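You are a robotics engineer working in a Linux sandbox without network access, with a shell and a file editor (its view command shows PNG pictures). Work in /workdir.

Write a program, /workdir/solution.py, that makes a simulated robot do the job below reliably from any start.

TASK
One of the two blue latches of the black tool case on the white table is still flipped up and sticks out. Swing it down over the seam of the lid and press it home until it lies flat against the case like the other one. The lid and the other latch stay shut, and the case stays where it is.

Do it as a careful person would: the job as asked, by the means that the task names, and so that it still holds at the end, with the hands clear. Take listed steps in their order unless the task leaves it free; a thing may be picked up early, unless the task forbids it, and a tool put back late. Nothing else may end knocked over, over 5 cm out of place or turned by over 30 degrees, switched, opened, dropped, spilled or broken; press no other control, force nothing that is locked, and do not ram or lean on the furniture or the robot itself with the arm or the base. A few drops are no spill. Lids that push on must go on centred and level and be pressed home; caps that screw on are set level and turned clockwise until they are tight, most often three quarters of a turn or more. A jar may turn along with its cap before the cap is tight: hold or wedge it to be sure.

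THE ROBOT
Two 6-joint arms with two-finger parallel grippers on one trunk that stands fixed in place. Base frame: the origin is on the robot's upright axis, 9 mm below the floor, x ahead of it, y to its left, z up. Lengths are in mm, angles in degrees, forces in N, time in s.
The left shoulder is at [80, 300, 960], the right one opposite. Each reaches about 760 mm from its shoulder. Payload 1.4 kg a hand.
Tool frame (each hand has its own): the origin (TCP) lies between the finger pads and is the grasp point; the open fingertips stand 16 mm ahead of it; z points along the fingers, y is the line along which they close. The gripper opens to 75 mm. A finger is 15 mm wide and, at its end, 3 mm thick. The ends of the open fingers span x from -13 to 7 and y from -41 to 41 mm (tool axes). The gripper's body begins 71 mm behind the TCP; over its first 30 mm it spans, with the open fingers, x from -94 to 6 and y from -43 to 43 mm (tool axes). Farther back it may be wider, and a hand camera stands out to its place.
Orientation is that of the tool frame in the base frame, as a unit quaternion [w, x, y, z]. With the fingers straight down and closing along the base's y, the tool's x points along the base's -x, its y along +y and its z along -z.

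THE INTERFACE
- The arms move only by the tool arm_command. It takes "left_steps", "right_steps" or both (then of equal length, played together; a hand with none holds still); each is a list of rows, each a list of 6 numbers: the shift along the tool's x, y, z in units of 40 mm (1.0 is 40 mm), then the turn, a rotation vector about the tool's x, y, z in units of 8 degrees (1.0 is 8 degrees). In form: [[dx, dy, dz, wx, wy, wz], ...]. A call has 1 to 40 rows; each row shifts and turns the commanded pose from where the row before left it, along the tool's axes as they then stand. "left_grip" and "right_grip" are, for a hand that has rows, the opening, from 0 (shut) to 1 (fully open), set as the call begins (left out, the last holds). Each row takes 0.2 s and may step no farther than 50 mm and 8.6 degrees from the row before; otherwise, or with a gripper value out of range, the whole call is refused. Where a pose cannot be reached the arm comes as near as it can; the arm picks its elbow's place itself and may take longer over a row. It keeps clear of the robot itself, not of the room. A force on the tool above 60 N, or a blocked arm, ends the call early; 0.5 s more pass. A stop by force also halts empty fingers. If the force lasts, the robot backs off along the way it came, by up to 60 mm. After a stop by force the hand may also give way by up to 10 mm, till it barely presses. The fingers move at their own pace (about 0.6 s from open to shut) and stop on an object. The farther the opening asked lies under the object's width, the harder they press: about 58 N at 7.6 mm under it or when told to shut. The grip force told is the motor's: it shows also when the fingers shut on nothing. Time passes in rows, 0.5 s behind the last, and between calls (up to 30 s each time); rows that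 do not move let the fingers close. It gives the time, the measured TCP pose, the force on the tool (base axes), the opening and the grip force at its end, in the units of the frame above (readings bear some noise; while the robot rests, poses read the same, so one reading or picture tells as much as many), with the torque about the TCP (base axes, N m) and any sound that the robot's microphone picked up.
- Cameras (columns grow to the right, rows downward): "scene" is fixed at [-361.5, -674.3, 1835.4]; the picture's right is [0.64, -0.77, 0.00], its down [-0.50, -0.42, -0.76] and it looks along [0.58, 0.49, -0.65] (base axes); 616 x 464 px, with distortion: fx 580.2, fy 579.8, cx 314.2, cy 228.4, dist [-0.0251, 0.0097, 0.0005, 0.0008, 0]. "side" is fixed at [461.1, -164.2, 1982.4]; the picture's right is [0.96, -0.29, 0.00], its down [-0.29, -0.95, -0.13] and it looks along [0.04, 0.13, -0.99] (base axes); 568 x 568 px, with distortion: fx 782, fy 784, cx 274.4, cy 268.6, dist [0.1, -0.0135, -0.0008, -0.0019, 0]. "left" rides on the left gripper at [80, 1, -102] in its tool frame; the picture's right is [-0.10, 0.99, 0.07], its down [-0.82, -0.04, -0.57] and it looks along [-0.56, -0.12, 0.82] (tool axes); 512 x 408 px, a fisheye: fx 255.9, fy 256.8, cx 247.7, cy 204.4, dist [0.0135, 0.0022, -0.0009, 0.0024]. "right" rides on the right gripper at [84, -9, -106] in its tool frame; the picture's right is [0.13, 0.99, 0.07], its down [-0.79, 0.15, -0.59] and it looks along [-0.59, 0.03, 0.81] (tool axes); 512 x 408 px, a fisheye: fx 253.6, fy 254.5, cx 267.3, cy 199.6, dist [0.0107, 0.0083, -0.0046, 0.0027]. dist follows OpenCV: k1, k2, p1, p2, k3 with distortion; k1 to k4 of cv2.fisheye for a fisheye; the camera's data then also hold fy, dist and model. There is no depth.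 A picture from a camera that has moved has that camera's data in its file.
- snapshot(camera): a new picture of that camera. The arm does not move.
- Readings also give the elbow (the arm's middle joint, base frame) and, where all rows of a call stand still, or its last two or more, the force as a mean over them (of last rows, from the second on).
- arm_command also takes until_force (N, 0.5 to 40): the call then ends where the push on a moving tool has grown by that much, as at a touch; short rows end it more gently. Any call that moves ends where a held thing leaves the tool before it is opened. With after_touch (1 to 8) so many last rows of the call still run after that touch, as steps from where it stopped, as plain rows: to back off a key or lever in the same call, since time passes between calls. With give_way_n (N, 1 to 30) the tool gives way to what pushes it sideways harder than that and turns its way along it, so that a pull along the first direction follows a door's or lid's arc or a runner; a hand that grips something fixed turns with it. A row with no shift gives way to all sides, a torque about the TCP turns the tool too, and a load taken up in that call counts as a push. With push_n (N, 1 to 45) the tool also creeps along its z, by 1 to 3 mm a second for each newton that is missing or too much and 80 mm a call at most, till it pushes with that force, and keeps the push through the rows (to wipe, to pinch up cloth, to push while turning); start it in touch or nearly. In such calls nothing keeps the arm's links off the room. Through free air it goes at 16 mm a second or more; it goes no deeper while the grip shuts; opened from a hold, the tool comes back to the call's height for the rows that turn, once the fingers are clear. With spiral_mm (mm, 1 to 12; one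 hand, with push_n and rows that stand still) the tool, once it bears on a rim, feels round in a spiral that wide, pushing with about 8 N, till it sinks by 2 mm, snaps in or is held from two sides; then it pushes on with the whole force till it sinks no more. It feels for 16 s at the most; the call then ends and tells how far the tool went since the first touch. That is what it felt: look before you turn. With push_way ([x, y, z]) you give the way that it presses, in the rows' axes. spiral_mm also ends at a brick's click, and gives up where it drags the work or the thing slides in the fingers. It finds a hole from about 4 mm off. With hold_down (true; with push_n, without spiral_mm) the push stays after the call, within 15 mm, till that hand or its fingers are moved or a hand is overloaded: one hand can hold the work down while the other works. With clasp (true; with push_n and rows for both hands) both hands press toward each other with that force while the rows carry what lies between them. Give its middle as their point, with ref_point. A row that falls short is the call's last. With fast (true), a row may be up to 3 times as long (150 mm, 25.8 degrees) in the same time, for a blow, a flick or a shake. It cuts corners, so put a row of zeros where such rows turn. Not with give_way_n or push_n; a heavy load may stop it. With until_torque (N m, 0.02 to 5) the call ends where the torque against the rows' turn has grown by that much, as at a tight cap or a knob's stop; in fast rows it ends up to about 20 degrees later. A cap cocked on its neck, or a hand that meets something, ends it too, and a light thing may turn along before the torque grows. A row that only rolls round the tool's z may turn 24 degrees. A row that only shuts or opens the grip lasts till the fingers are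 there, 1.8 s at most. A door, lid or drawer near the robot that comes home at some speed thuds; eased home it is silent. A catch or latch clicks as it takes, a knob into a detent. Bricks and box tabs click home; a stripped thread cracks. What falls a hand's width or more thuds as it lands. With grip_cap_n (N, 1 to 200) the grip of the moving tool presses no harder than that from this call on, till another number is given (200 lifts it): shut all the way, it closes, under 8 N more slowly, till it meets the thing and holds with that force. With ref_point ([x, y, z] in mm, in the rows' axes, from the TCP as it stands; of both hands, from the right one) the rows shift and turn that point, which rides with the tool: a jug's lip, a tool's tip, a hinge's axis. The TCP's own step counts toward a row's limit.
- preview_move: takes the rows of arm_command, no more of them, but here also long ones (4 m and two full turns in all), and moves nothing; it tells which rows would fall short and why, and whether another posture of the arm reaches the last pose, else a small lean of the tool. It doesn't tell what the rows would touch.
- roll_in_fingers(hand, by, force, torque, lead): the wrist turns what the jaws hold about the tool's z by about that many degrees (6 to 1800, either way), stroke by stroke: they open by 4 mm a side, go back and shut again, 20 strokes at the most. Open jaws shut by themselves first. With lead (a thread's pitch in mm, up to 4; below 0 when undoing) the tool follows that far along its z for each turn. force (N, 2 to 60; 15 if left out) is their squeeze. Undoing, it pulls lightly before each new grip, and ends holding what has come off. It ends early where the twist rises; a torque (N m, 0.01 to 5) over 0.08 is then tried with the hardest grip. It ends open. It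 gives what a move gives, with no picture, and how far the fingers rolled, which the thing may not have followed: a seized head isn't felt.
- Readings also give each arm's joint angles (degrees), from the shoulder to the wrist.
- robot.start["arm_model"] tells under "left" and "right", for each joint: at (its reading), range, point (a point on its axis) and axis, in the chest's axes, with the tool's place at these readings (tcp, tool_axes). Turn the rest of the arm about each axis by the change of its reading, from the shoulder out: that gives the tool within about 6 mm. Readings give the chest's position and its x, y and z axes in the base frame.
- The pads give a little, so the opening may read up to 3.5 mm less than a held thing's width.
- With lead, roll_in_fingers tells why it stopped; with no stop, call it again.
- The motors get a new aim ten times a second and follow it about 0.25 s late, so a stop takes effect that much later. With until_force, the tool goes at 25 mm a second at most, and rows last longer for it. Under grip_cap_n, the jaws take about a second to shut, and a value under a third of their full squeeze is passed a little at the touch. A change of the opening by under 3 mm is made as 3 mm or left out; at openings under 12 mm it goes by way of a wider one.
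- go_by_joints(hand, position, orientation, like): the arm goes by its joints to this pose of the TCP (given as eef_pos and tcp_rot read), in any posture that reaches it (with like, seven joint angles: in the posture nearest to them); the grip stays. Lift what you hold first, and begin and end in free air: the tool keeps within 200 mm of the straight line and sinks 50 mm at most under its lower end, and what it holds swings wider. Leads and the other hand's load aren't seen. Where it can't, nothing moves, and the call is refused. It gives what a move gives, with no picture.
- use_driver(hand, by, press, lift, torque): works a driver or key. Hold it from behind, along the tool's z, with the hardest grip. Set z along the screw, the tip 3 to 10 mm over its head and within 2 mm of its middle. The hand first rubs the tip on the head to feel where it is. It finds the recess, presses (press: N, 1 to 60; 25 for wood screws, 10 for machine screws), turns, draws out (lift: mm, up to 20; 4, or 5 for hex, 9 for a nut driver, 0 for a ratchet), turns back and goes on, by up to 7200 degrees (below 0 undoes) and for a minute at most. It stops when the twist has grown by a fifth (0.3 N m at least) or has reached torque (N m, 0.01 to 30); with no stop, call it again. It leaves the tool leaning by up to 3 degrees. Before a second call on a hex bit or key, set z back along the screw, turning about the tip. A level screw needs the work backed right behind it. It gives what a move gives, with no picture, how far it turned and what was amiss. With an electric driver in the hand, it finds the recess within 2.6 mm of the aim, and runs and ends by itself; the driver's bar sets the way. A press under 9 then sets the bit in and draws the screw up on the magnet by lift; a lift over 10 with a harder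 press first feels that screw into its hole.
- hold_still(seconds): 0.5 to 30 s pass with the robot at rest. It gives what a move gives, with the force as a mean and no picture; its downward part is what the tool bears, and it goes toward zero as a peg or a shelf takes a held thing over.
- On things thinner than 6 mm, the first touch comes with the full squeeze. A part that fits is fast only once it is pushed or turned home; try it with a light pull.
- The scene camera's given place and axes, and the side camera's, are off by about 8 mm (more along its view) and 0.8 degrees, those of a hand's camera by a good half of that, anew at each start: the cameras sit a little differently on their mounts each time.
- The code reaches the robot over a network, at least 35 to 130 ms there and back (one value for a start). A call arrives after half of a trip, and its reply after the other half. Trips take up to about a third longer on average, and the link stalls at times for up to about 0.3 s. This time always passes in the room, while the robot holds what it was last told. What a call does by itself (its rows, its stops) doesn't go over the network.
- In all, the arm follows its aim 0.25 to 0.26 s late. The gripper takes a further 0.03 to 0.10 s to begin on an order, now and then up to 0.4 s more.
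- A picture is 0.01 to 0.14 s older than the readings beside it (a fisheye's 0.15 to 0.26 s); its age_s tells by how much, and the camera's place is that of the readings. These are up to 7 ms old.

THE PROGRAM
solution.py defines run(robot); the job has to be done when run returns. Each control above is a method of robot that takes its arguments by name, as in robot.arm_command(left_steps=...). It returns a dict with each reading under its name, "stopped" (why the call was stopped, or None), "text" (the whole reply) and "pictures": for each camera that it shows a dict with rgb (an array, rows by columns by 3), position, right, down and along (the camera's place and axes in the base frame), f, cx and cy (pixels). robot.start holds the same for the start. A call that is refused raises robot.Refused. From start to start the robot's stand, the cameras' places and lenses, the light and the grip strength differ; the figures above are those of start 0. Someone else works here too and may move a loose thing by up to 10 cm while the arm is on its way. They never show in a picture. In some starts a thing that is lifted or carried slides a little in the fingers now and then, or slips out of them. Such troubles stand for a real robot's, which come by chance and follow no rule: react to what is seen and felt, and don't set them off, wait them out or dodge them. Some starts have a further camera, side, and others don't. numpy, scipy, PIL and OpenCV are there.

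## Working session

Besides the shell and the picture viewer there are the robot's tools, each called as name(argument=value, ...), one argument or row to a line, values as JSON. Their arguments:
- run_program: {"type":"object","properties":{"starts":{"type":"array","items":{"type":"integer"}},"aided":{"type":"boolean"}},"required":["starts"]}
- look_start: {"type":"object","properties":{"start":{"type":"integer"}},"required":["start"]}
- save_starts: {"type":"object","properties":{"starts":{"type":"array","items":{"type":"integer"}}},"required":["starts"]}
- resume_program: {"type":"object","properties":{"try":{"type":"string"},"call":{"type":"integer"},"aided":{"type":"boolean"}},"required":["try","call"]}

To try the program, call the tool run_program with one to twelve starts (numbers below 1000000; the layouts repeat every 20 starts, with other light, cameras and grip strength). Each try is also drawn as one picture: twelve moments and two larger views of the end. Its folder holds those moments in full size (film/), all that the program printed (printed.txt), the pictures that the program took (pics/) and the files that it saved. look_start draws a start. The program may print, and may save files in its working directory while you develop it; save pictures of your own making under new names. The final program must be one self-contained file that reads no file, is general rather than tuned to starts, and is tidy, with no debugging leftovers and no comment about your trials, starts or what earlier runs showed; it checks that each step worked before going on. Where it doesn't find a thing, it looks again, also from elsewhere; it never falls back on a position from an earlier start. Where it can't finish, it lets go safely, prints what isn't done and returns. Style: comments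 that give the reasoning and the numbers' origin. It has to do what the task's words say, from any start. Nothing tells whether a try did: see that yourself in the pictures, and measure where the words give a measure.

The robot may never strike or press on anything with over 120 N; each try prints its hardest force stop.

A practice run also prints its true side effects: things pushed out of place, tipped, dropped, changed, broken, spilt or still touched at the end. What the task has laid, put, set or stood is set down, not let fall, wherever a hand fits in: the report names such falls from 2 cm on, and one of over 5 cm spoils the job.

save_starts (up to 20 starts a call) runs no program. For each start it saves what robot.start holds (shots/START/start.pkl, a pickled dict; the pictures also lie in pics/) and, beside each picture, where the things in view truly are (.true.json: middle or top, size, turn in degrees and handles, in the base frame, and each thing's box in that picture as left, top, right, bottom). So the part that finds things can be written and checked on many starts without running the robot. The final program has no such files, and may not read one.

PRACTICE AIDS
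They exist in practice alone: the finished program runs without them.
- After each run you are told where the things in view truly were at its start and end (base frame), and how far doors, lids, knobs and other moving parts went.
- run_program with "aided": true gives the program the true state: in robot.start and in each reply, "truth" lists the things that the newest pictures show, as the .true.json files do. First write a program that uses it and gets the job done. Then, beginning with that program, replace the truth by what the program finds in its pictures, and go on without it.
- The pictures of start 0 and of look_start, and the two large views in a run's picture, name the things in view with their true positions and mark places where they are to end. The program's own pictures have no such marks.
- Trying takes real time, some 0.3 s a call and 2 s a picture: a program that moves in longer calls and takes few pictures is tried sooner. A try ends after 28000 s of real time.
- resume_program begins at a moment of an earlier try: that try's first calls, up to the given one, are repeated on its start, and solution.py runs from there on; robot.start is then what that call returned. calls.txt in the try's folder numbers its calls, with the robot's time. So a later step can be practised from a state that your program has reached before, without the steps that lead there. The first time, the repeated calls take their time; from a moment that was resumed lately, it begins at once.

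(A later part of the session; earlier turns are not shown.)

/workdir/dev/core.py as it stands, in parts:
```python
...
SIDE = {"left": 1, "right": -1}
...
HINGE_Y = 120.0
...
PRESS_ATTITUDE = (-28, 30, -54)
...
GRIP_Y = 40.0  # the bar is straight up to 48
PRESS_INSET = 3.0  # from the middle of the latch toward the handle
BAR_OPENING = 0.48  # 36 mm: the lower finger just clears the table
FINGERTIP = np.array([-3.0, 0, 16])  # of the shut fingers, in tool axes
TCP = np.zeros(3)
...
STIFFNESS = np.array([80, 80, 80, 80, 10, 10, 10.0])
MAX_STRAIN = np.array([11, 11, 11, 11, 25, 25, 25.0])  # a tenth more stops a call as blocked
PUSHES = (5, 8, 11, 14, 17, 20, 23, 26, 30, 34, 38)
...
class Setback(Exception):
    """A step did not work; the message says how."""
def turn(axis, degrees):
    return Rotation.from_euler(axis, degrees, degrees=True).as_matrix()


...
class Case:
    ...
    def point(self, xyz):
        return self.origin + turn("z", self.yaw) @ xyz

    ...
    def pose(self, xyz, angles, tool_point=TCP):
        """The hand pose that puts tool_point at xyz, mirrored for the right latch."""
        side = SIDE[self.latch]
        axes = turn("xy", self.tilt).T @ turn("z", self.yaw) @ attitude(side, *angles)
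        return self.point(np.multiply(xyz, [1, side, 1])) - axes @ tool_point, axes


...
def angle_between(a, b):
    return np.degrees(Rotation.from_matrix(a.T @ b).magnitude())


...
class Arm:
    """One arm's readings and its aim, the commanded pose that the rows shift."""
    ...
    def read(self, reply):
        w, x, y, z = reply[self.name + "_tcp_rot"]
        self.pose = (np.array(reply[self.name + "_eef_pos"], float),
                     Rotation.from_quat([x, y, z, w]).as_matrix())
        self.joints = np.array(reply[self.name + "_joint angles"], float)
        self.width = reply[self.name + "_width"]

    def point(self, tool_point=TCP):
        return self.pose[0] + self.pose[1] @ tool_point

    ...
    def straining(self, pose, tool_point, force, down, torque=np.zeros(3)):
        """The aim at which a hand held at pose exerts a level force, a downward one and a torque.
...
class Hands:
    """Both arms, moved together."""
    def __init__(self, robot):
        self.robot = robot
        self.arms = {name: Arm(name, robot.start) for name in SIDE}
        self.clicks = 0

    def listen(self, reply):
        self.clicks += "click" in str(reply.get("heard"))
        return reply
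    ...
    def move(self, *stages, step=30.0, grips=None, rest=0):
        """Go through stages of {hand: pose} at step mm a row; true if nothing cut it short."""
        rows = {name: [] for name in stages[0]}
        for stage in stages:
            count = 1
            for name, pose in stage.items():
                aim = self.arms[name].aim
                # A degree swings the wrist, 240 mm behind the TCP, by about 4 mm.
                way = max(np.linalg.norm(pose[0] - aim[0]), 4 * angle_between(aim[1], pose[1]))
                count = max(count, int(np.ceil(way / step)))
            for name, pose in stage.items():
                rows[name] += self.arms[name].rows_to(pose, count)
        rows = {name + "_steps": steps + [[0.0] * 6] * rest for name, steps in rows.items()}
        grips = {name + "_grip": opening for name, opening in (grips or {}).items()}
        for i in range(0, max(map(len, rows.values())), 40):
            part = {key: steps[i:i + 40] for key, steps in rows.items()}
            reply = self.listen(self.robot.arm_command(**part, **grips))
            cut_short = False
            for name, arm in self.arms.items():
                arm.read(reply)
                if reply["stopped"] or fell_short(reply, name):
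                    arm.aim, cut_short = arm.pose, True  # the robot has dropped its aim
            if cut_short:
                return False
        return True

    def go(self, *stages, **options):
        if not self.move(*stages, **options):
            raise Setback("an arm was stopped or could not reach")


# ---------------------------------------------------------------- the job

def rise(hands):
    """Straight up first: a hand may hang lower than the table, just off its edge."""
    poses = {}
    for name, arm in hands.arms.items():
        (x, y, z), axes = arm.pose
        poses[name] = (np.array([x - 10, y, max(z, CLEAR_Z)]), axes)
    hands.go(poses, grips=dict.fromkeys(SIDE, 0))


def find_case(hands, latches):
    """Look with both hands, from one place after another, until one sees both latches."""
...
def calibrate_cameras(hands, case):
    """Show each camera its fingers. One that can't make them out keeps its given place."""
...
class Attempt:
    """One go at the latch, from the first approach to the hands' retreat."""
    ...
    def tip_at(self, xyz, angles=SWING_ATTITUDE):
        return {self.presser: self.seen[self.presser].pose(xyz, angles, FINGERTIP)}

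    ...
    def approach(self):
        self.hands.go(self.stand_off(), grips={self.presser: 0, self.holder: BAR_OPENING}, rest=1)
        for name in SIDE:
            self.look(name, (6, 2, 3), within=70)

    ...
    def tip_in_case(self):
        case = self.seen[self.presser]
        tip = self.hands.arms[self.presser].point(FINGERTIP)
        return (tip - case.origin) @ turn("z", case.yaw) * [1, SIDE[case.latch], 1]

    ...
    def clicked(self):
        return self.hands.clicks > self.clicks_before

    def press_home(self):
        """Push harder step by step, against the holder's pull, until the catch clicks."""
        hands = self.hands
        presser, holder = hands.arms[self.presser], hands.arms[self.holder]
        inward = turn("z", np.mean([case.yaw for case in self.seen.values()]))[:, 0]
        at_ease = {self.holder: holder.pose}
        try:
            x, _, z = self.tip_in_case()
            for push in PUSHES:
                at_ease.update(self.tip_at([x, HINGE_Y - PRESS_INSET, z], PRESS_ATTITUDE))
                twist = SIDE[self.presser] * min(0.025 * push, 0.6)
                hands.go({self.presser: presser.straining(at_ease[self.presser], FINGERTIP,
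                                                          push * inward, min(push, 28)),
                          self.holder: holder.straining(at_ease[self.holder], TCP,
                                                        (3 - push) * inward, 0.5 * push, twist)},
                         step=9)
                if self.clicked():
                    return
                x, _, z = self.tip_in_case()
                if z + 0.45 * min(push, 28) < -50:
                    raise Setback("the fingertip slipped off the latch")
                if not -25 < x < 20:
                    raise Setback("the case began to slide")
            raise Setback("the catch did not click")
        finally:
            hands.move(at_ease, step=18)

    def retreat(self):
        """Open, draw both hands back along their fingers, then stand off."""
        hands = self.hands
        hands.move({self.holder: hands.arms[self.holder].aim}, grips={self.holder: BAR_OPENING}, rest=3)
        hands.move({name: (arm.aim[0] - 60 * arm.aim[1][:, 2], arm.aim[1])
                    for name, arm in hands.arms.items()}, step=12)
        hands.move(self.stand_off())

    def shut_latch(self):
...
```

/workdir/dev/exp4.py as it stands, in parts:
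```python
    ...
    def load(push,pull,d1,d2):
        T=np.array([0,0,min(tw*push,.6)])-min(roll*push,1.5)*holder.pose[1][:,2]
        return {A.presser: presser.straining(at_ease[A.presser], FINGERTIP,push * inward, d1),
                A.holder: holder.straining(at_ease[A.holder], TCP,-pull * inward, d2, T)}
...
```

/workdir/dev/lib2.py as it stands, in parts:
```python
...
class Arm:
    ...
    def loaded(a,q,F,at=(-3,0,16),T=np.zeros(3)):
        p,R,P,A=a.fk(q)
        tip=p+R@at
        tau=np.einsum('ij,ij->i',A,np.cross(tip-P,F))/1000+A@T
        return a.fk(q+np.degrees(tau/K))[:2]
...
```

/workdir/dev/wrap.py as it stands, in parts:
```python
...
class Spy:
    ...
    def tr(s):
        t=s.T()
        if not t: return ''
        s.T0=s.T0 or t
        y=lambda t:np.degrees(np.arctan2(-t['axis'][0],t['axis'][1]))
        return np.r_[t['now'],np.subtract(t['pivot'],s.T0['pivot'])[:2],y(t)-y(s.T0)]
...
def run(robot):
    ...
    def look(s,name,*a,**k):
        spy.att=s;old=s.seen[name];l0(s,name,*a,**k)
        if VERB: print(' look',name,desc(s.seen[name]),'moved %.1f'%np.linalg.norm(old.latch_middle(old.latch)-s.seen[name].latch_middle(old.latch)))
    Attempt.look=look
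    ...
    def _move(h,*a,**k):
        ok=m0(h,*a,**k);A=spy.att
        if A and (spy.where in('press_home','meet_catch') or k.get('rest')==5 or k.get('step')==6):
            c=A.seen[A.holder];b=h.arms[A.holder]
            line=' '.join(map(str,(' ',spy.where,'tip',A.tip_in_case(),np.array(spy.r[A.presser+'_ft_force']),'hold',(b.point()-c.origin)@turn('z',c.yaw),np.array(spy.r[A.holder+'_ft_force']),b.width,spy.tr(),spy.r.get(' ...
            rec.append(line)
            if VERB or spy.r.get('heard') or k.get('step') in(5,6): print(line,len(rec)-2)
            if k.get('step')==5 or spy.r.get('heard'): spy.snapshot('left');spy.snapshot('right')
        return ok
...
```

```bash
cd /workdir && cat runs/015_start38/printed.txt | cut -c1-220; cat runs/015_start38/calls.txt | cut -c1-150
```

```text
found left [ -1.4  -7.7 -11.9] yaw -4.6 ang 81.3 tilt [-0.8  0.1] mis 0.50
cam [-0.8  1.7 -0.9]
cam [-3.7 -2.   3. ]
  swing_latch tip [ -9.1 116.9 -34.6] [-5.2  3.  -0.2] hold [-26.5  40.1 -42.2] [0.2 0.9 0.8] 13.7 [5.1 0.  0.  0. ]  0
  meet_catch tip [ -7.4 114.8 -36. ] [-9.6  4.6  0.8] hold [-26.5  40.1 -42.2] [ 1.5  0.4 -1. ] 13.7 [4.8 0.  0.  0. ]  1
  press_home tip [ -1.5 120.4 -48.6] [-22.2   0.9  20.8] hold [-37.2  42.6 -51.5] [26.6  2.3  6.3] 13.7 [-0.   1.  -1.  -2.9] click 8
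  !! retreat ["right hand out of reach, approached as far as the arm can: row 1 (row 1: the arm can't take that pose from this posture; short by 0.0 mm and 3.0 degrees)"]
found left [ -2.2   0.2 -19.1] yaw -10.5 ang 3.7 tilt [0.5 1. ] mis 0.55
measured -0.3776463749377301 [-0.   5.  -6.  -6.3]
Done: the latch lies flat against the case.
1 0.8 s arm_command
2 4.2 s arm_command
3 4.2 s snapshot
4 4.6 s snapshot
5 7.2 s arm_command
6 7.3 s snapshot
7 7.4 s snapshot
8 11.2 s arm_command
9 11.2 s snapshot
10 11.3 s snapshot
11 13.1 s arm_command
12 13.1 s snapshot
13 14.9 s arm_command
14 15.0 s snapshot
15 16.7 s arm_command
16 18.5 s arm_command
17 20.5 s arm_command
18 20.5 s snapshot
19 25.9 s arm_command
20 26.9 s arm_command
21 26.9 s snapshot
22 27.0 s snapshot
23 28.7 s arm_command
24 30.1 s arm_command
25 31.4 s arm_command
26 32.8 s arm_command
27 34.2 s arm_command
28 35.5 s arm_command
29 36.7 s arm_command
30 36.8 s snapshot
31 36.8 s snapshot
32 39.8 s arm_command
33 41.6 s arm_command
34 43.3 s arm_command
35 45.1 s arm_command
36 46.4 s arm_command
37 49.9 s arm_command
38 50.0 s snapshot
39 50.1 s snapshot
40 53.8 s arm_command
41 53.9 s snapshot
42 54.0 s snapshot
43 55.3 s arm_command
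44 55.4 s snapshot
45 56.6 s arm_command
```

View /workdir/runs/015_start38/film.png

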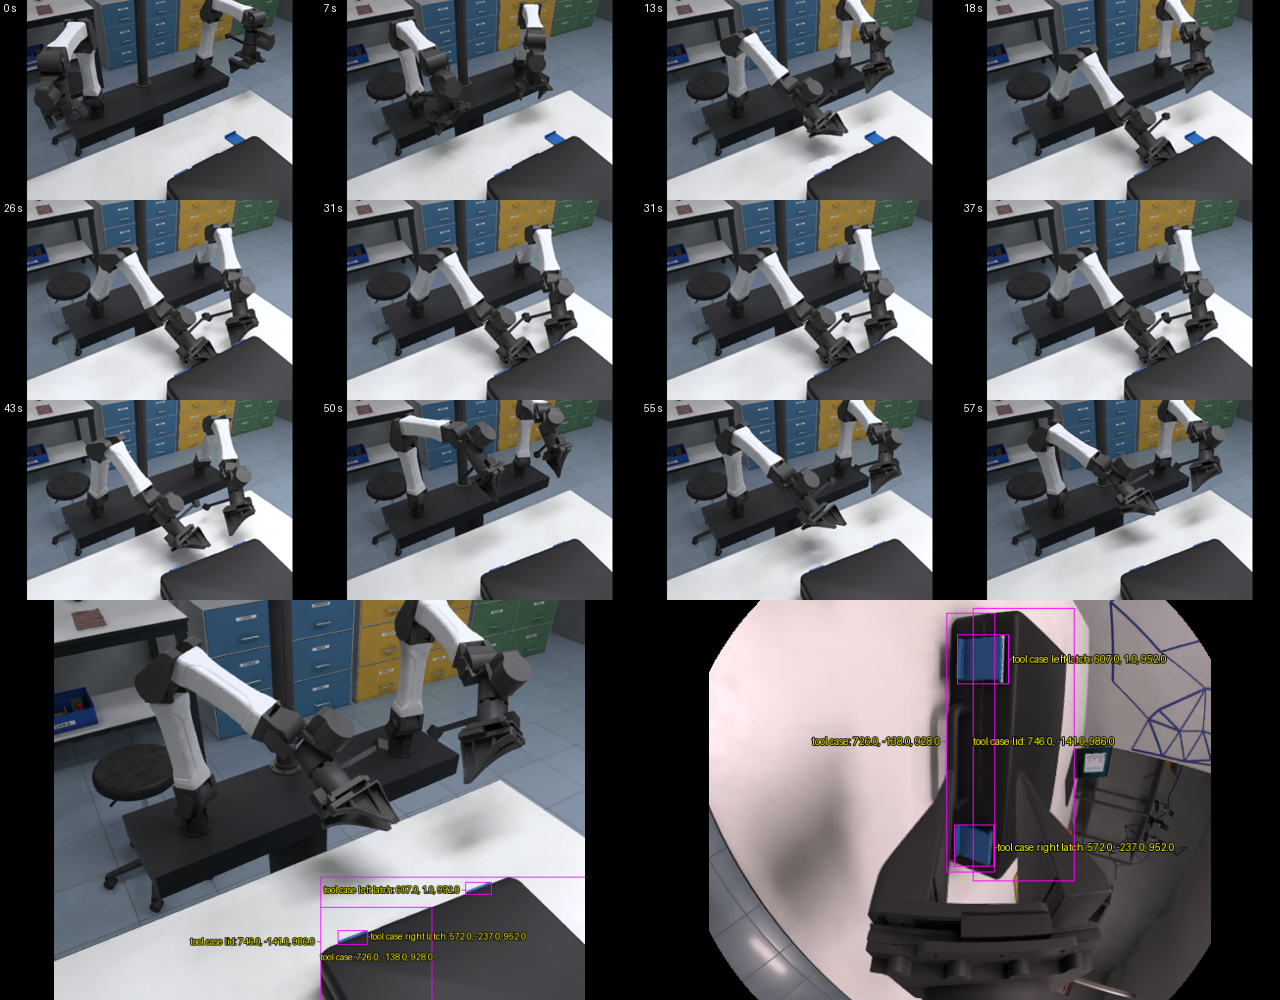

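```bash
cd /workdir && python - <<'E'
s=open('dev/core.py').read()
a=s.index("    def press_home(self):");b=s.index("    def retreat(self):")
new='''    def loaded(self, grip, push):
        """Aims at which the presser pushes so hard and the holder keeps the case still.

        Both hands also bear down, the presser on the latch's lip: that seats its tip,
        and the table's friction then takes a fifth of the push and part of its twist.
        The holder takes the rest, as far as its wrist can, mostly by rolling.
        """
        presser, holder = self.hands.arms[self.presser], self.hands.arms[self.holder]
        inward = turn("z", np.mean([case.yaw for case in self.seen.values()]))[:, 0]
        x, _, z = self.tip_in_case()
        touch = self.tip_at([x, PRESS_Y, z], PRESS_ATTITUDE)[self.presser]
        twist = SIDE[self.presser] * min(push, 24) * ([0, 0, 0.025] - 0.06 * holder.pose[1][:, 2])
        return {self.presser: presser.straining(touch, FINGERTIP, push * inward, min(push, 28)),
                self.holder: holder.straining(grip, TCP, -0.8 * push * inward, push / 2, twist)}

    def press_home(self):
        """Push harder step by step, against the holder's pull, until the catch clicks."""
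        holder = self.hands.arms[self.holder]
        grip, seat = holder.pose, self.tip_in_case()
        try:
            for push in PUSHES:
                self.hands.go(self.loaded(grip, push), step=10)
                if self.clicked():
                    return
                # The arm bends unseen by its motors, so that a tip which stays put is read
                # to sink by half a mm a newton, and to wander by up to 12 mm more.
                if abs(self.tip_in_case() - seat + [0, 0, push / 2]).max() > 15:
                    raise Setback("the fingertip or the case began to slide")
                if holder.width < 8:
                    raise Setback("the handle slipped out of the fingers")
            raise Setback("the catch did not click")
        finally:
            # Joint friction keeps up a push until the tip is drawn back, so the
            # holder bears down until then.
            off = self.tip_at(seat - [5, 0, 0], PRESS_ATTITUDE)
            self.hands.move({**off, self.holder: holder.straining(grip, TCP, np.zeros(3), push / 2)},
                            {**off, self.holder: grip}, step=18)

'''
s=s[:a]+new+s[b:]
s=s.replace("PRESS_INSET = 3.0  # from the middle of the latch toward the handle\n","PRESS_INSET = 3.0  # from the middle of the latch toward the handle\nPRESS_Y = HINGE_Y - PRESS_INSET\n")
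s=s.replace("25, 25, 25.0])","24, 24, 24.0])")
open('dev/core.py','w').write(s)
w=open('dev/wrap.py').read()
w=w.replace("        ok=m0(h,*a,**k);A=spy.att\n","        ok=m0(h,*a,**k);A=spy.att\n        spy.r['aims']={n:a.aim for n,a in h.arms.items()};spy.r['where']=spy.where\n")
w=w.replace("k.get('step') in(5,6)","k.get('step') in(5,6,18)")
open('dev/wrap.py','w').write(w)
E
(cat dev/core.py; echo VERB=0; cat dev/wrap.py) > solution.py; python -c "import solution"
```

```text
(no output)
```

run_program(
  starts=[38,36,29,39,40,41,42,43],
  aided=true,
)

```text
start 38: the program ran to its end; ended at 56 s after 45 calls; force stops 0; side effects: none; picture: runs/019_start38/film.png
truly, at the start (base frame, mm): tool case left latch middle [577.0, 7.0, 976.0], turned to 80.0 degrees (shut 0.0, open 80.0); tool case right latch middle [591.0, -234.0, 952.0], turned to -0.0 degrees (shut 0.0, open 80.0)
truly, at the end (base frame, mm): tool case left latch middle [601.0, 6.0, 952.0], turned to -0.0 degrees (shut 0.0, open 80.0); tool case right latch middle [591.0, -234.0, 952.0], turned to -0.0 degrees (shut 0.0, open 80.0); tool case lid middle [754.0, -121.0, 986.0], turned to -0.0 degrees (shut 0.0, open 60.0); tool case middle [733.0, -120.0, 928.0], turned -92.0 degrees
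truly, parts that move: tool case left latch turns from 0 (shut) to 80 (open) degrees: 80 at the start, -0 to 80 on the way, -0 at the end; tool case right latch turns from 0 (shut) to 80 (open) degrees: -0 at the start, -0 to -0 on the way, -0 at the end; tool case lid turns from 0 (shut) to 60 (open) degrees: -0 at the start, -0 to -0 on the way, -0 at the end
found left [ -1.4  -7.7 -11.9] yaw -4.6 ang 81.3 tilt [-0.8  0.1] mis 0.50
cam [-0.8  1.7 -0.7]
cam [-3.8 -1.9  3.1]
  swing_latch tip [ -9.2 117.7 -34.4] [-6.8  2.5 -0.9] hold [-25.   40.  -42.9] [-0.3  0.5  0.2] 13.7 [5.1 0.  0.  0. ]  0
  meet_catch tip [ -7.4 115.1 -35.5] [-6.9  4.  -0.4] hold [-25.   39.9 -42.9] [1.1 0.1 0.7] 13.7 [4.9 0.  0.  0. ]  1
  press_home tip [ -2.  119.5 -47.8] [-19.6   0.3  21.5] hold [-34.   42.5 -53. ] [17.5 -1.3 10.2] 13.7 [-0.  0.  0.  0.] click 8
  press_home tip [ -9.4 118.7 -38.1] [-0.1  0.2 -1.9] hold [-25.3  39.5 -43.2] [-6.5 -1.7 -0.1] 13.7 [-0. -1.  0.  0.]  9
found left [ -2.   -0.9 -21.9] yaw -5.1 ang 5.7 tilt [0.2 1.5] mis 0.55
measured -1.3301888522572867 [-0. -1.  0.  0.]
Done: the latch lies flat against the case.

start 36: the program ran to its end; ended at 56 s after 45 calls; force stops 0; side effects: none; picture: runs/019_start36/film.png
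truly, at the start (base frame, mm): tool case left latch middle [600.0, -14.0, 964.0], turned to 80.0 degrees (shut 0.0, open 80.0); tool case right latch middle [604.0, -255.0, 939.0], turned to -0.0 degrees (shut 0.0, open 80.0)
truly, at the end (base frame, mm): tool case left latch middle [623.0, -16.0, 939.0], turned to -0.0 degrees (shut 0.0, open 80.0); tool case right latch middle [604.0, -255.0, 939.0], turned to -0.0 degrees (shut 0.0, open 80.0); tool case lid middle [772.0, -149.0, 973.0], turned to -0.0 degrees (shut 0.0, open 60.0); tool case middle [751.0, -147.0, 916.0], turned -95.0 degrees
truly, parts that move: tool case left latch turns from 0 (shut) to 80 (open) degrees: 80 at the start, -0 to 80 on the way, -0 at the end; tool case right latch turns from 0 (shut) to 80 (open) degrees: -0 at the start, -0 to -0 on the way, -0 at the end; tool case lid turns from 0 (shut) to 60 (open) degrees: -0 at the start, -0 to -0 on the way, -0 at the end
found left [-10.4 -15.8  16.4] yaw -7.2 ang 78.1 tilt [-2.5  1.3] mis 0.40
cam [0.3 4.6 3.4]
cam [-4.7 -1.   0.4]
  swing_latch tip [ -9.1 119.3 -33.9] [-4.5  3.6 -0.6] hold [-28.4  40.7 -42.8] [ 0.6  0.4 -0.5] 13.7 [5. 1. 0. 0.]  0
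  meet_catch tip [ -7.6 115.5 -39.7] [-10.5   3.8   0.2] hold [-28.4  40.7 -42.8] [1.  0.1 0.2] 13.7 [4.9 1.  0.  0. ]  1
  press_home tip [ -4.  121.  -52.4] [-16.7   0.9  21.7] hold [-38.4  51.4 -53.9] [17.3  1.2  6.1] 14.1 [-0.  0.  0.  0.] click 8
  press_home tip [-12.5 116.  -44.6] [-1.   0.7 -0.5] hold [-30.1  42.2 -43. ] [-1.7 -0.5 -0.2] 13.7 [-0.  0.  0.  0.]  9
found left [ -9.6 -11.5  18. ] yaw -6.7 ang -2.1 tilt [-2.8  0.8] mis 0.41
measured -2.0090765176573244 [-0.  0.  0.  0.]
Done: the latch lies flat against the case.

start 29: the program ran to its end; ended at 54 s after 44 calls; force stops 0; side effects: none; picture: runs/019_start29/film.png
truly, at the start (base frame, mm): tool case left latch middle [619.0, 5.0, 964.0], turned to 80.0 degrees (shut 0.0, open 80.0); tool case right latch middle [618.0, -236.0, 939.0], turned to -0.0 degrees (shut 0.0, open 80.0)
truly, at the end (base frame, mm): tool case left latch middle [643.0, 2.0, 939.0], turned to -0.0 degrees (shut 0.0, open 80.0); tool case right latch middle [619.0, -236.0, 939.0], turned to -0.0 degrees (shut 0.0, open 80.0); tool case lid middle [789.0, -133.0, 974.0], turned to -0.0 degrees (shut 0.0, open 60.0); tool case middle [768.0, -131.0, 916.0], turned -96.0 degrees
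truly, parts that move: tool case left latch turns from 0 (shut) to 80 (open) degrees: 80 at the start, -0 to 80 on the way, -0 at the end; tool case right latch turns from 0 (shut) to 80 (open) degrees: -0 at the start, -0 to -0 on the way, -0 at the end; tool case lid turns from 0 (shut) to 60 (open) degrees: -0 at the start, -0 to -0 on the way, -0 at the end
found left [-14.8 -10.8   8.9] yaw -9.8 ang 78.6 tilt [-3.7 -0.2] mis 0.49
cam [-4.7 -2.  13.2]
cam [-1.7  2.4  1.4]
  swing_latch tip [-10.7 118.5 -35.7] [-8.7  3.9 -0.2] hold [-26.4  42.  -42.3] [-0.2  0.1 -0.4] 13.8 [5. 0. 0. 0.]  0
  meet_catch tip [ -9.7 115.2 -40.4] [-9.3  3.9 -0.3] hold [-26.3  42.  -42.3] [-0.9  0.4 -1.2] 13.8 [4.9 0.  0.  0. ]  1
  press_home tip [ -6.5 119.8 -49.9] [-19.9   3.   18. ] hold [-35.2  48.7 -53.1] [12.8 -1.3  6.4] 14.1 [-0.  0.  0.  0.] click 7
  press_home tip [-13.6 115.4 -45.6] [-0.8  0.7 -0.9] hold [-26.9  42.6 -42.8] [-6.  -3.   0.3] 13.8 [-0.  0.  0.  0.]  8
found left [ 4.   7.5 14.2] yaw -8.1 ang 4.3 tilt [-1.9  2.6] mis 0.49
measured -0.9796664588066069 [-0.  0.  0.  0.]
Done: the latch lies flat against the case.

start 39: the program ran to its end; ended at 56 s after 44 calls; force stops 0; side effects: none; picture: runs/019_start39/film.png
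truly, at the start (base frame, mm): tool case left latch middle [579.0, -5.0, 973.0], turned to 80.0 degrees (shut 0.0, open 80.0); tool case right latch middle [590.0, -246.0, 949.0], turned to -0.0 degrees (shut 0.0, open 80.0)
truly, at the end (base frame, mm): tool case left latch middle [604.0, -7.0, 949.0], turned to -0.0 degrees (shut 0.0, open 80.0); tool case right latch middle [590.0, -247.0, 949.0], turned to -0.0 degrees (shut 0.0, open 80.0); tool case lid middle [755.0, -136.0, 983.0], turned to -0.0 degrees (shut 0.0, open 60.0); tool case middle [735.0, -134.0, 925.0], turned -93.0 degrees
truly, parts that move: tool case left latch turns from 0 (shut) to 80 (open) degrees: 80 at the start, -0 to 80 on the way, -0 at the end; tool case right latch turns from 0 (shut) to 80 (open) degrees: -0 at the start, -0 to -0 on the way, -0 at the end; tool case lid turns from 0 (shut) to 60 (open) degrees: -0 at the start, -0 to -0 on the way, -0 at the end
found left [-6.3 10.1  6.4] yaw -0.8 ang 80.1 tilt [0.5 1.4] mis 0.43
cam [-0.   2.5  2. ]
cam [0.2 1.1 5.7]
  swing_latch tip [-11.2 117.9 -35.7] [-8.3  3.3 -0.3] hold [-27.9  41.1 -42.7] [ 1.  -0.1  0.6] 13.8 [4.9 0.  0.  0. ]  0
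  meet_catch tip [ -9.8 113.5 -36.3] [-8.   4.2 -0.4] hold [-27.9  41.1 -42.7] [2.4 0.9 0.3] 13.8 [4.8 0.  0.  0. ]  1
  press_home tip [ -5.5 123.5 -46.6] [-18.6   1.7  18.6] hold [-35.9  46.7 -52.7] [13.8 -0.2  7. ] 13.9 [-0.  0.  0.  0.] click 7
  press_home tip [-12.3 115.2 -39.6] [-2.   1.4 -1.2] hold [-28.6  42.5 -43. ] [-5.  -0.9  0.2] 13.8 [-0.  0.  0.  0.]  8
found left [-6.8 11.9 -0.6] yaw -1.1 ang 0.4 tilt [0.7 2.9] mis 0.40
measured -1.14073329504948 [-0.  0.  0.  0.]
Done: the latch lies flat against the case.

start 40: the program ran to its end; ended at 49 s after 40 calls; force stops 0; side effects: none; picture: runs/019_start40/film.png
truly, at the start (base frame, mm): tool case left latch middle [608.0, -82.0, 982.0], turned to 80.0 degrees (shut 0.0, open 80.0); tool case right latch middle [604.0, -323.0, 957.0], turned to -0.0 degrees (shut 0.0, open 80.0)
truly, at the end (base frame, mm): tool case left latch middle [632.0, -85.0, 957.0], turned to 0.0 degrees (shut 0.0, open 80.0); tool case right latch middle [605.0, -323.0, 957.0], turned to -0.0 degrees (shut 0.0, open 80.0); tool case lid middle [776.0, -222.0, 991.0], turned to -0.0 degrees (shut 0.0, open 60.0); tool case middle [755.0, -220.0, 934.0], turned -97.0 degrees
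truly, parts that move: tool case left latch turns from 0 (shut) to 80 (open) degrees: 80 at the start, 0 to 80 on the way, 0 at the end; tool case right latch turns from 0 (shut) to 80 (open) degrees: -0 at the start, -0 to -0 on the way, -0 at the end; tool case lid turns from 0 (shut) to 60 (open) degrees: -0 at the start, -0 to -0 on the way, -0 at the end
found left [ -4.1  -5.6 -10.8] yaw -7.6 ang 80.7 tilt [-0.6 -1.4] mis 0.39
cam [-1.7  3.2  4.8]
cam [-5.6 -1.7  7.9]
  swing_latch tip [ -8.5 118.3 -30.6] [-9.3  5.7 -1. ] hold [-26.6  38.4 -42.6] [-0.9 -0.4  0.4] 13.7 [4.9 0.  0.  0. ]  0
  meet_catch tip [ -7.3 116.2 -35.7] [-9.7  5.8 -0.6] hold [-26.6  38.4 -42.6] [ 0.7 -0.1 -0.5] 13.7 [4.5 0.  0.  0. ]  1
  press_home tip [ -3.6 120.7 -40. ] [-9.5  0.9  7.4] hold [-28.9  39.8 -44.9] [ 7.2 -1.   3.5] 13.7 [0.2 0.  0.  0. ] click 3
  press_home tip [ -7.1 115.9 -37.4] [ 4.6 -1.9  0.3] hold [-26.6  38.5 -42.5] [-1.8  0.  -0.3] 13.7 [0.2 0.  0.  0. ]  4
found left [  3.3  -4.4 -14.8] yaw -7.8 ang 2.1 tilt [-0.3 -0.5] mis 0.37
measured -0.2795810656044555 [0. 0. 0. 0.]
Done: the latch lies flat against the case.

start 41: the program ran to its end; ended at 45 s after 39 calls; force stops 0; side effects: none; picture: runs/019_start41/film.png
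truly, at the start (base frame, mm): tool case left latch middle [607.0, 105.0, 978.0], turned to 80.0 degrees (shut 0.0, open 80.0); tool case right latch middle [649.0, -133.0, 953.0], turned to -0.0 degrees (shut 0.0, open 80.0)
truly, at the end (base frame, mm): tool case left latch middle [632.0, 106.0, 953.0], turned to -0.0 degrees (shut 0.0, open 80.0); tool case right latch middle [650.0, -133.0, 953.0], turned to -0.0 degrees (shut 0.0, open 80.0); tool case lid middle [799.0, -2.0, 987.0], turned to -0.0 degrees (shut 0.0, open 60.0); tool case middle [778.0, -3.0, 930.0], turned -86.0 degrees
truly, parts that move: tool case left latch turns from 0 (shut) to 80 (open) degrees: 80 at the start, -0 to 80 on the way, -0 at the end; tool case right latch turns from 0 (shut) to 80 (open) degrees: -0 at the start, -0 to -0 on the way, -0 at the end; tool case lid turns from 0 (shut) to 60 (open) degrees: -0 at the start, -0 to -0 on the way, -0 at the end
found left [12.5 -2.5 10.5] yaw 5.4 ang 77.7 tilt [ 0.9 -0.6] mis 0.43
cam [ 0.2  5.  -3.7]
cam [ 5.9 -3.4  1.1]
  swing_latch tip [-12.  118.3 -37.8] [-11.    2.5  -0.6] hold [-26.7  39.6 -43.2] [-1.1  0.2  0.6] 13.7 [ 4.1  1.  -1.   0.6]  0
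  meet_catch tip [-10.7 113.9 -40.2] [-2.8  1.   1.7] hold [-26.6  39.6 -43.2] [-0.6  0.6  0.1] 13.7 [ 3.5  1.  -1.   0.6]  1
  press_home tip [ -8.6 115.6 -42.5] [ 1.5 -3.1  5.3] hold [-29.5  43.5 -44.9] [2.9 1.  2.3] 13.7 [-0.   1.  -1.   0.6] click 2
  press_home tip [-12.5 112.5 -41.8] [ 4.8 -0.5  0.4] hold [-27.1  40.6 -43. ] [ 1.  -0.4  1. ] 13.7 [-0.   1.  -1.   0.6]  3
found left [ 7.8  3.  13.1] yaw 6.0 ang -3.1 tilt [ 0.4 -0.3] mis 0.40
measured -0.9482370818364991 [-0.   0.  -1.   0.6]
Done: the latch lies flat against the case.

start 42: the program ran to its end; ended at 49 s after 40 calls; force stops 0; side effects: none; picture: runs/019_start42/film.png
truly, at the start (base frame, mm): tool case left latch middle [598.0, 78.0, 981.0], turned to 80.0 degrees (shut 0.0, open 80.0); tool case right latch middle [635.0, -160.0, 956.0], turned to -0.0 degrees (shut 0.0, open 80.0)
truly, at the end (base frame, mm): tool case left latch middle [622.0, 79.0, 956.0], turned to -0.0 degrees (shut 0.0, open 80.0); tool case right latch middle [635.0, -161.0, 956.0], turned to -0.0 degrees (shut 0.0, open 80.0); tool case lid middle [787.0, -32.0, 990.0], turned to -0.0 degrees (shut 0.0, open 60.0); tool case middle [766.0, -33.0, 933.0], turned -87.0 degrees
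truly, parts that move: tool case left latch turns from 0 (shut) to 80 (open) degrees: 80 at the start, -0 to 80 on the way, -0 at the end; tool case right latch turns from 0 (shut) to 80 (open) degrees: -0 at the start, -0 to -0 on the way, -0 at the end; tool case lid turns from 0 (shut) to 60 (open) degrees: -0 at the start, -0 to -0 on the way, -0 at the end
found left [ 5.8 -3.3 19.4] yaw 3.3 ang 77.4 tilt [0.3 1.8] mis 0.45
cam [ 3.3 -3.6 -3.4]
cam [ 7.8  0.2 -2.2]
  swing_latch tip [-10.7 118.8 -37.2] [-9.7  3.9 -2. ] hold [-27.5  40.7 -43.5] [4.3 1.8 0.5] 13.8 [4.7 0.  0.  0. ]  0
  meet_catch tip [ -9.7 116.6 -41.4] [-7.5  2.1 -0.5] hold [-27.5  40.7 -43.5] [ 4.4  2.3 -0.5] 13.8 [4.5 0.  0.  0. ]  1
  press_home tip [ -6.5 118.6 -46.5] [-4.2  0.3  8.6] hold [-30.8  44.5 -46.1] [6.2 0.7 4.2] 13.8 [0.1 0.  0.  0. ] click 3
  press_home tip [-10.6 114.5 -43.2] [ 5.8 -1.8 -0.3] hold [-27.8  40.8 -43.1] [3.2 1.7 0. ] 13.8 [-0.  0.  0.  0.]  4
found left [ 1.6 -6.1 24.1] yaw 3.7 ang -1.2 tilt [0.  0.8] mis 0.41
measured -2.131814374513457 [-0.  0.  0.  0.]
Done: the latch lies flat against the case.

start 43: the program ran to its end; ended at 53 s after 41 calls; force stops 0; side effects: none; picture: runs/019_start43/film.png
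truly, at the start (base frame, mm): tool case left latch middle [567.0, -86.0, 965.0], turned to 80.0 degrees (shut 0.0, open 80.0); tool case right latch middle [563.0, -327.0, 940.0], turned to -0.0 degrees (shut 0.0, open 80.0)
truly, at the end (base frame, mm): tool case left latch middle [590.0, -89.0, 940.0], turned to 0.0 degrees (shut 0.0, open 80.0); tool case right latch middle [563.0, -327.0, 940.0], turned to -0.0 degrees (shut 0.0, open 80.0); tool case lid middle [734.0, -226.0, 974.0], turned to -0.0 degrees (shut 0.0, open 60.0); tool case middle [714.0, -223.0, 916.0], turned -97.0 degrees
truly, parts that move: tool case left latch turns from 0 (shut) to 80 (open) degrees: 80 at the start, 0 to 80 on the way, 0 at the end; tool case right latch turns from 0 (shut) to 80 (open) degrees: -0 at the start, -0 to -0 on the way, -0 at the end; tool case lid turns from 0 (shut) to 60 (open) degrees: -0 at the start, -0 to -0 on the way, -0 at the end
found left [ 1.3 -5.4 12. ] yaw -7.6 ang 79.2 tilt [-1.6  2.1] mis 0.45
cam [-4.   3.5  6.9]
cam [-5.9  2.7  1.9]
  swing_latch tip [-12.7 116.4 -34.3] [-7.5  4.4 -0.5] hold [-27.   40.  -44.6] [-0.1  0.7 -0.4] 13.8 [4.7 0.  0.  0. ]  0
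  meet_catch tip [-11.1 113.5 -40.2] [-8.5  5.6  0.2] hold [-27.   40.  -44.6] [-0.6 -0.6 -0.7] 13.8 [4.2 0.  0.  0. ]  1
  press_home tip [-11.  114.7 -46.2] [-10.2   0.6   8.6] hold [-31.5  44.1 -49. ] [5.7 0.8 4.1] 13.8 [0.5 0.  0.  0. ] click 4
  press_home tip [-14.1 110.8 -41.1] [ 1.2 -0.6 -1.2] hold [-27.6  40.8 -44.7] [-4.4 -1.5 -0.2] 13.8 [0. 0. 0. 0.]  5
found left [ 4.1 -1.7 13.7] yaw -7.6 ang -2.6 tilt [-1.5  2.7] mis 0.41
measured -1.397016174072638 [0. 0. 0. 0.]
Done: the latch lies flat against the case.
```

```bash
cd /workdir && cat > dev/t7.py <<'E'
import sys,pickle,glob,numpy as np
sys.path.insert(0,'dev')
from core import *
np.set_printoptions(precision=1,suppress=True,linewidth=220)
for d in sorted(glob.glob(sys.argv[1])):
    L,st,S=pickle.load(open(d+'/log.pkl','rb'))
    for n in SIDE:
        a=Arm(n,st);E=[];E0=[]
        for r in L:
            if 'aims' not in r or r['where']=='press_home': continue
            a.read(r)
            p=a.straining(a.pose,TCP,-np.array(r[n+'_ft_force']),0,-np.array(r[n+'_ft_torque']))
            E.append(np.r_[p[0]-r['aims'][n][0],angle_between(p[1],r['aims'][n][1])])
            E0.append(np.r_[a.pose[0]-r['aims'][n][0],angle_between(a.pose[1],r['aims'][n][1])])
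        E=np.array(E);E0=np.array(E0)
        print(d,n,'rec mean',E.mean(0),'sd',E.std(0),'| pose mean',E0.mean(0),'sd',E0.std(0))
    a=Arm('left',st);out=[]
    for r in L:
        a.read(r)
        if r.get('where')=='meet_catch': seat=a.point(FINGERTIP);i=0
        if r.get('where')=='press_home' and i<len(PUSHES):
            out.append(a.point(FINGERTIP)-seat+[0,0,PUSHES[i]/2]);i+=1
    print('   drift',*[np.round(o).astype(int) for o in out[:-1]])
E
python dev/t7.py 'runs/019*'
```

```text
runs/019_start29 left rec mean [-0.6 -0.8 -0.8  5. ] sd [15.3  5.3 20.4  2.7] | pose mean [-0.1  0.5 -1.9  0.9] sd [2.7 1.2 3.9 0.4]
runs/019_start29 right rec mean [0.  0.4 1.7 4.1] sd [11.1  4.9 19.   2.6] | pose mean [-0.8 -0.1 -0.4  0.5] sd [1.8 0.9 2.3 0.2]
   drift [ 0 -1  1] [ 1 -1  1] [1 0 1] [1 1 1] [2 1 1] [4 4 0]
runs/019_start36 left rec mean [-2.5  0.  -4.4  5.3] sd [13.7  5.7 21.6  2.2] | pose mean [-0.3  0.  -1.4  0.7] sd [2.2 1.  3.5 0.3]
runs/019_start36 right rec mean [-0.6 -1.1  0.7  4.1] sd [10.9  6.6 21.3  3.7] | pose mean [-1.  -0.3 -0.7  0.7] sd [2.1 0.7 2.3 0.3]
   drift [0 2 0] [1 1 0] [1 2 0] [2 4 0] [2 4 0] [2 5 0] [ 4  5 -1]
runs/019_start38 left rec mean [-1.6 -2.2  3.4  6.3] sd [17.1  6.  25.   2.7] | pose mean [-0.2  0.1 -0.8  0.7] sd [2.3 1.5 2.4 0.3]
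runs/019_start38 right rec mean [ 0.2 -1.   2.9  4.5] sd [12.6  6.2 20.2  3.2] | pose mean [ 0.1 -0.2  0.1  0.4] sd [2.6 1.1 1.8 0.3]
   drift [ 1 -1  1] [1 0 1] [2 1 1] [2 2 2] [3 3 2] [4 3 2] [ 6  4 -1]
runs/019_start39 left rec mean [1.5 0.3 4.2 5.3] sd [14.8  5.2 21.6  2.6] | pose mean [ 0.2 -0.  -1.7  0.8] sd [2.9 1.2 2.1 0.4]
runs/019_start39 right rec mean [-1.4  0.3  0.3  4.9] sd [12.8  6.2 19.3  2.3] | pose mean [-0.7 -0.2 -1.   0.6] sd [2.3 1.1 2.5 0.2]
   drift [1 0 1] [1 1 1] [1 2 1] [2 4 1] [3 5 0] [ 5 10  0]
runs/019_start40 left rec mean [-7.2  0.8 -8.9  7.5] sd [17.9  9.3 30.2  3.3] | pose mean [ 0.9  0.  -0.5  0.8] sd [2.4 1.9 4.6 0.4]
runs/019_start40 right rec mean [-0.8  0.1  0.2  4.2] sd [11.1  6.7 16.7  2.3] | pose mean [-0.4 -0.2 -1.   0.5] sd [2.1 1.  1.9 0.3]
   drift [1 1 0] [4 4 0]
runs/019_start41 left rec mean [-2.2 -1.  -5.6  6.1] sd [16.7  5.2 24.4  2.9] | pose mean [-0.5 -0.1 -1.2  0.8] sd [3.  1.5 2.3 0.5]
runs/019_start41 right rec mean [-1.7 -2.2 -5.6  5.8] sd [15.5  4.3 27.4  3.3] | pose mean [-0.5 -0.3 -1.4  0.6] sd [2.  1.2 2.9 0.3]
   drift [2 2 0]
runs/019_start42 left rec mean [-0.8 -3.6  0.9  5.5] sd [15.3  6.6 22.6  3.1] | pose mean [-0.2 -0.4 -2.5  0.7] sd [2.8 1.5 1.8 0.3]
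runs/019_start42 right rec mean [-3.3 -0.8 -3.8  4.9] sd [13.2  4.3 21.6  2.3] | pose mean [-1.2  0.1 -1.3  0.5] sd [1.7 0.9 2.8 0.3]
   drift [2 0 0] [ 3  2 -1]
runs/019_start43 left rec mean [-4.   1.9 -2.3  6. ] sd [14.   5.6 26.7  2.7] | pose mean [-0.2  0.3 -1.5  0.8] sd [3.2 2.  3.3 0.5]
runs/019_start43 right rec mean [0.1 0.4 1.1 4.1] sd [10.4  6.4 18.6  2.7] | pose mean [-0.8  0.5 -1.4  0.5] sd [1.9 0.8 1.8 0.2]
   drift [ 0 -1  0] [0 0 0] [0 1 0]
```

```bash
cd /workdir && python - <<'E'
s=open('dev/core.py').read()
s=s.replace("min(push, 28)),","min(push, 24)),").replace("[0, 0, push / 2]","[0, 0, min(push, 24) / 2]")
s=s.replace("""        self.clicks = 0

    def listen""","""        self.clicks = 0
        self.aims_lost = False

    def listen""")
s=s.replace("""            if cut_short:
                return False
        return True
""","""            if cut_short:
                self.aims_lost = True
                return False
        return True

    def recover_aims(self):
        \"\"\"A loaded arm springs back after a stop, so its aim shows only in free air.\"\"\"
        if self.aims_lost:
            for arm in self.arms.values():
                arm.aim = arm.pose
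        self.aims_lost = False
""")
s=s.replace("""        try:
            rise(hands)
""","""        try:
            hands.recover_aims()
            rise(hands)
""")
open('dev/core.py','w').write(s)
E
cat > dev/exp5.py <<'E'

def run(robot):
    hands = Hands(robot);spy=robot
    rise(hands)
    case=find_case(hands,list(SIDE));calibrate_cameras(hands,case)
    A=Attempt(hands,case);A.approach()
    A.clicked=lambda:False
    presser, holder = hands.arms[A.presser], hands.arms[A.holder]
    l0=A.loaded;st={}
    def show():
        r=spy.r;c=A.seen[A.holder];I=lambda v:np.round(v).astype(int)
        if st['push']>22 or r.get('heard'): print('  ',st['push'],I(A.tip_in_case()-st['p0']),I(r['left_ft_force']),I((holder.point()-st['h0'])@turn('z',c.yaw)),I(r['right_ft_force']),holder.width,I([presser.dbg[0],holder.dbg[0]]),'case',spy.tr()[1:],r.get('heard',''))
    g0=hands.go
    def go(*a,**k):
        g0(*a,**k)
        if 'push' in st: show()
    hands.go=go
    def loaded(grip,push):
        st.setdefault('p0',A.tip_in_case());st.setdefault('h0',holder.point());st['push']=push
        return l0(grip,push)
    A.loaded=loaded
    try: A.shut_latch()
    except Setback as e: print(e,spy.tr())
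VERB=-1
E
sed -i "s/if VERB: print/if VERB>0: print/; s/if VERB or spy.r.get('heard') or k.get('step') in(5,6,18): print/if VERB>0 or VERB==0 and (spy.r.get('heard') or k.get('step') in(5,6,18)): print/" dev/wrap.py
cat dev/core.py dev/exp5.py dev/wrap.py > solution.py; python -c "import solution"
```

```text
(no output)
```

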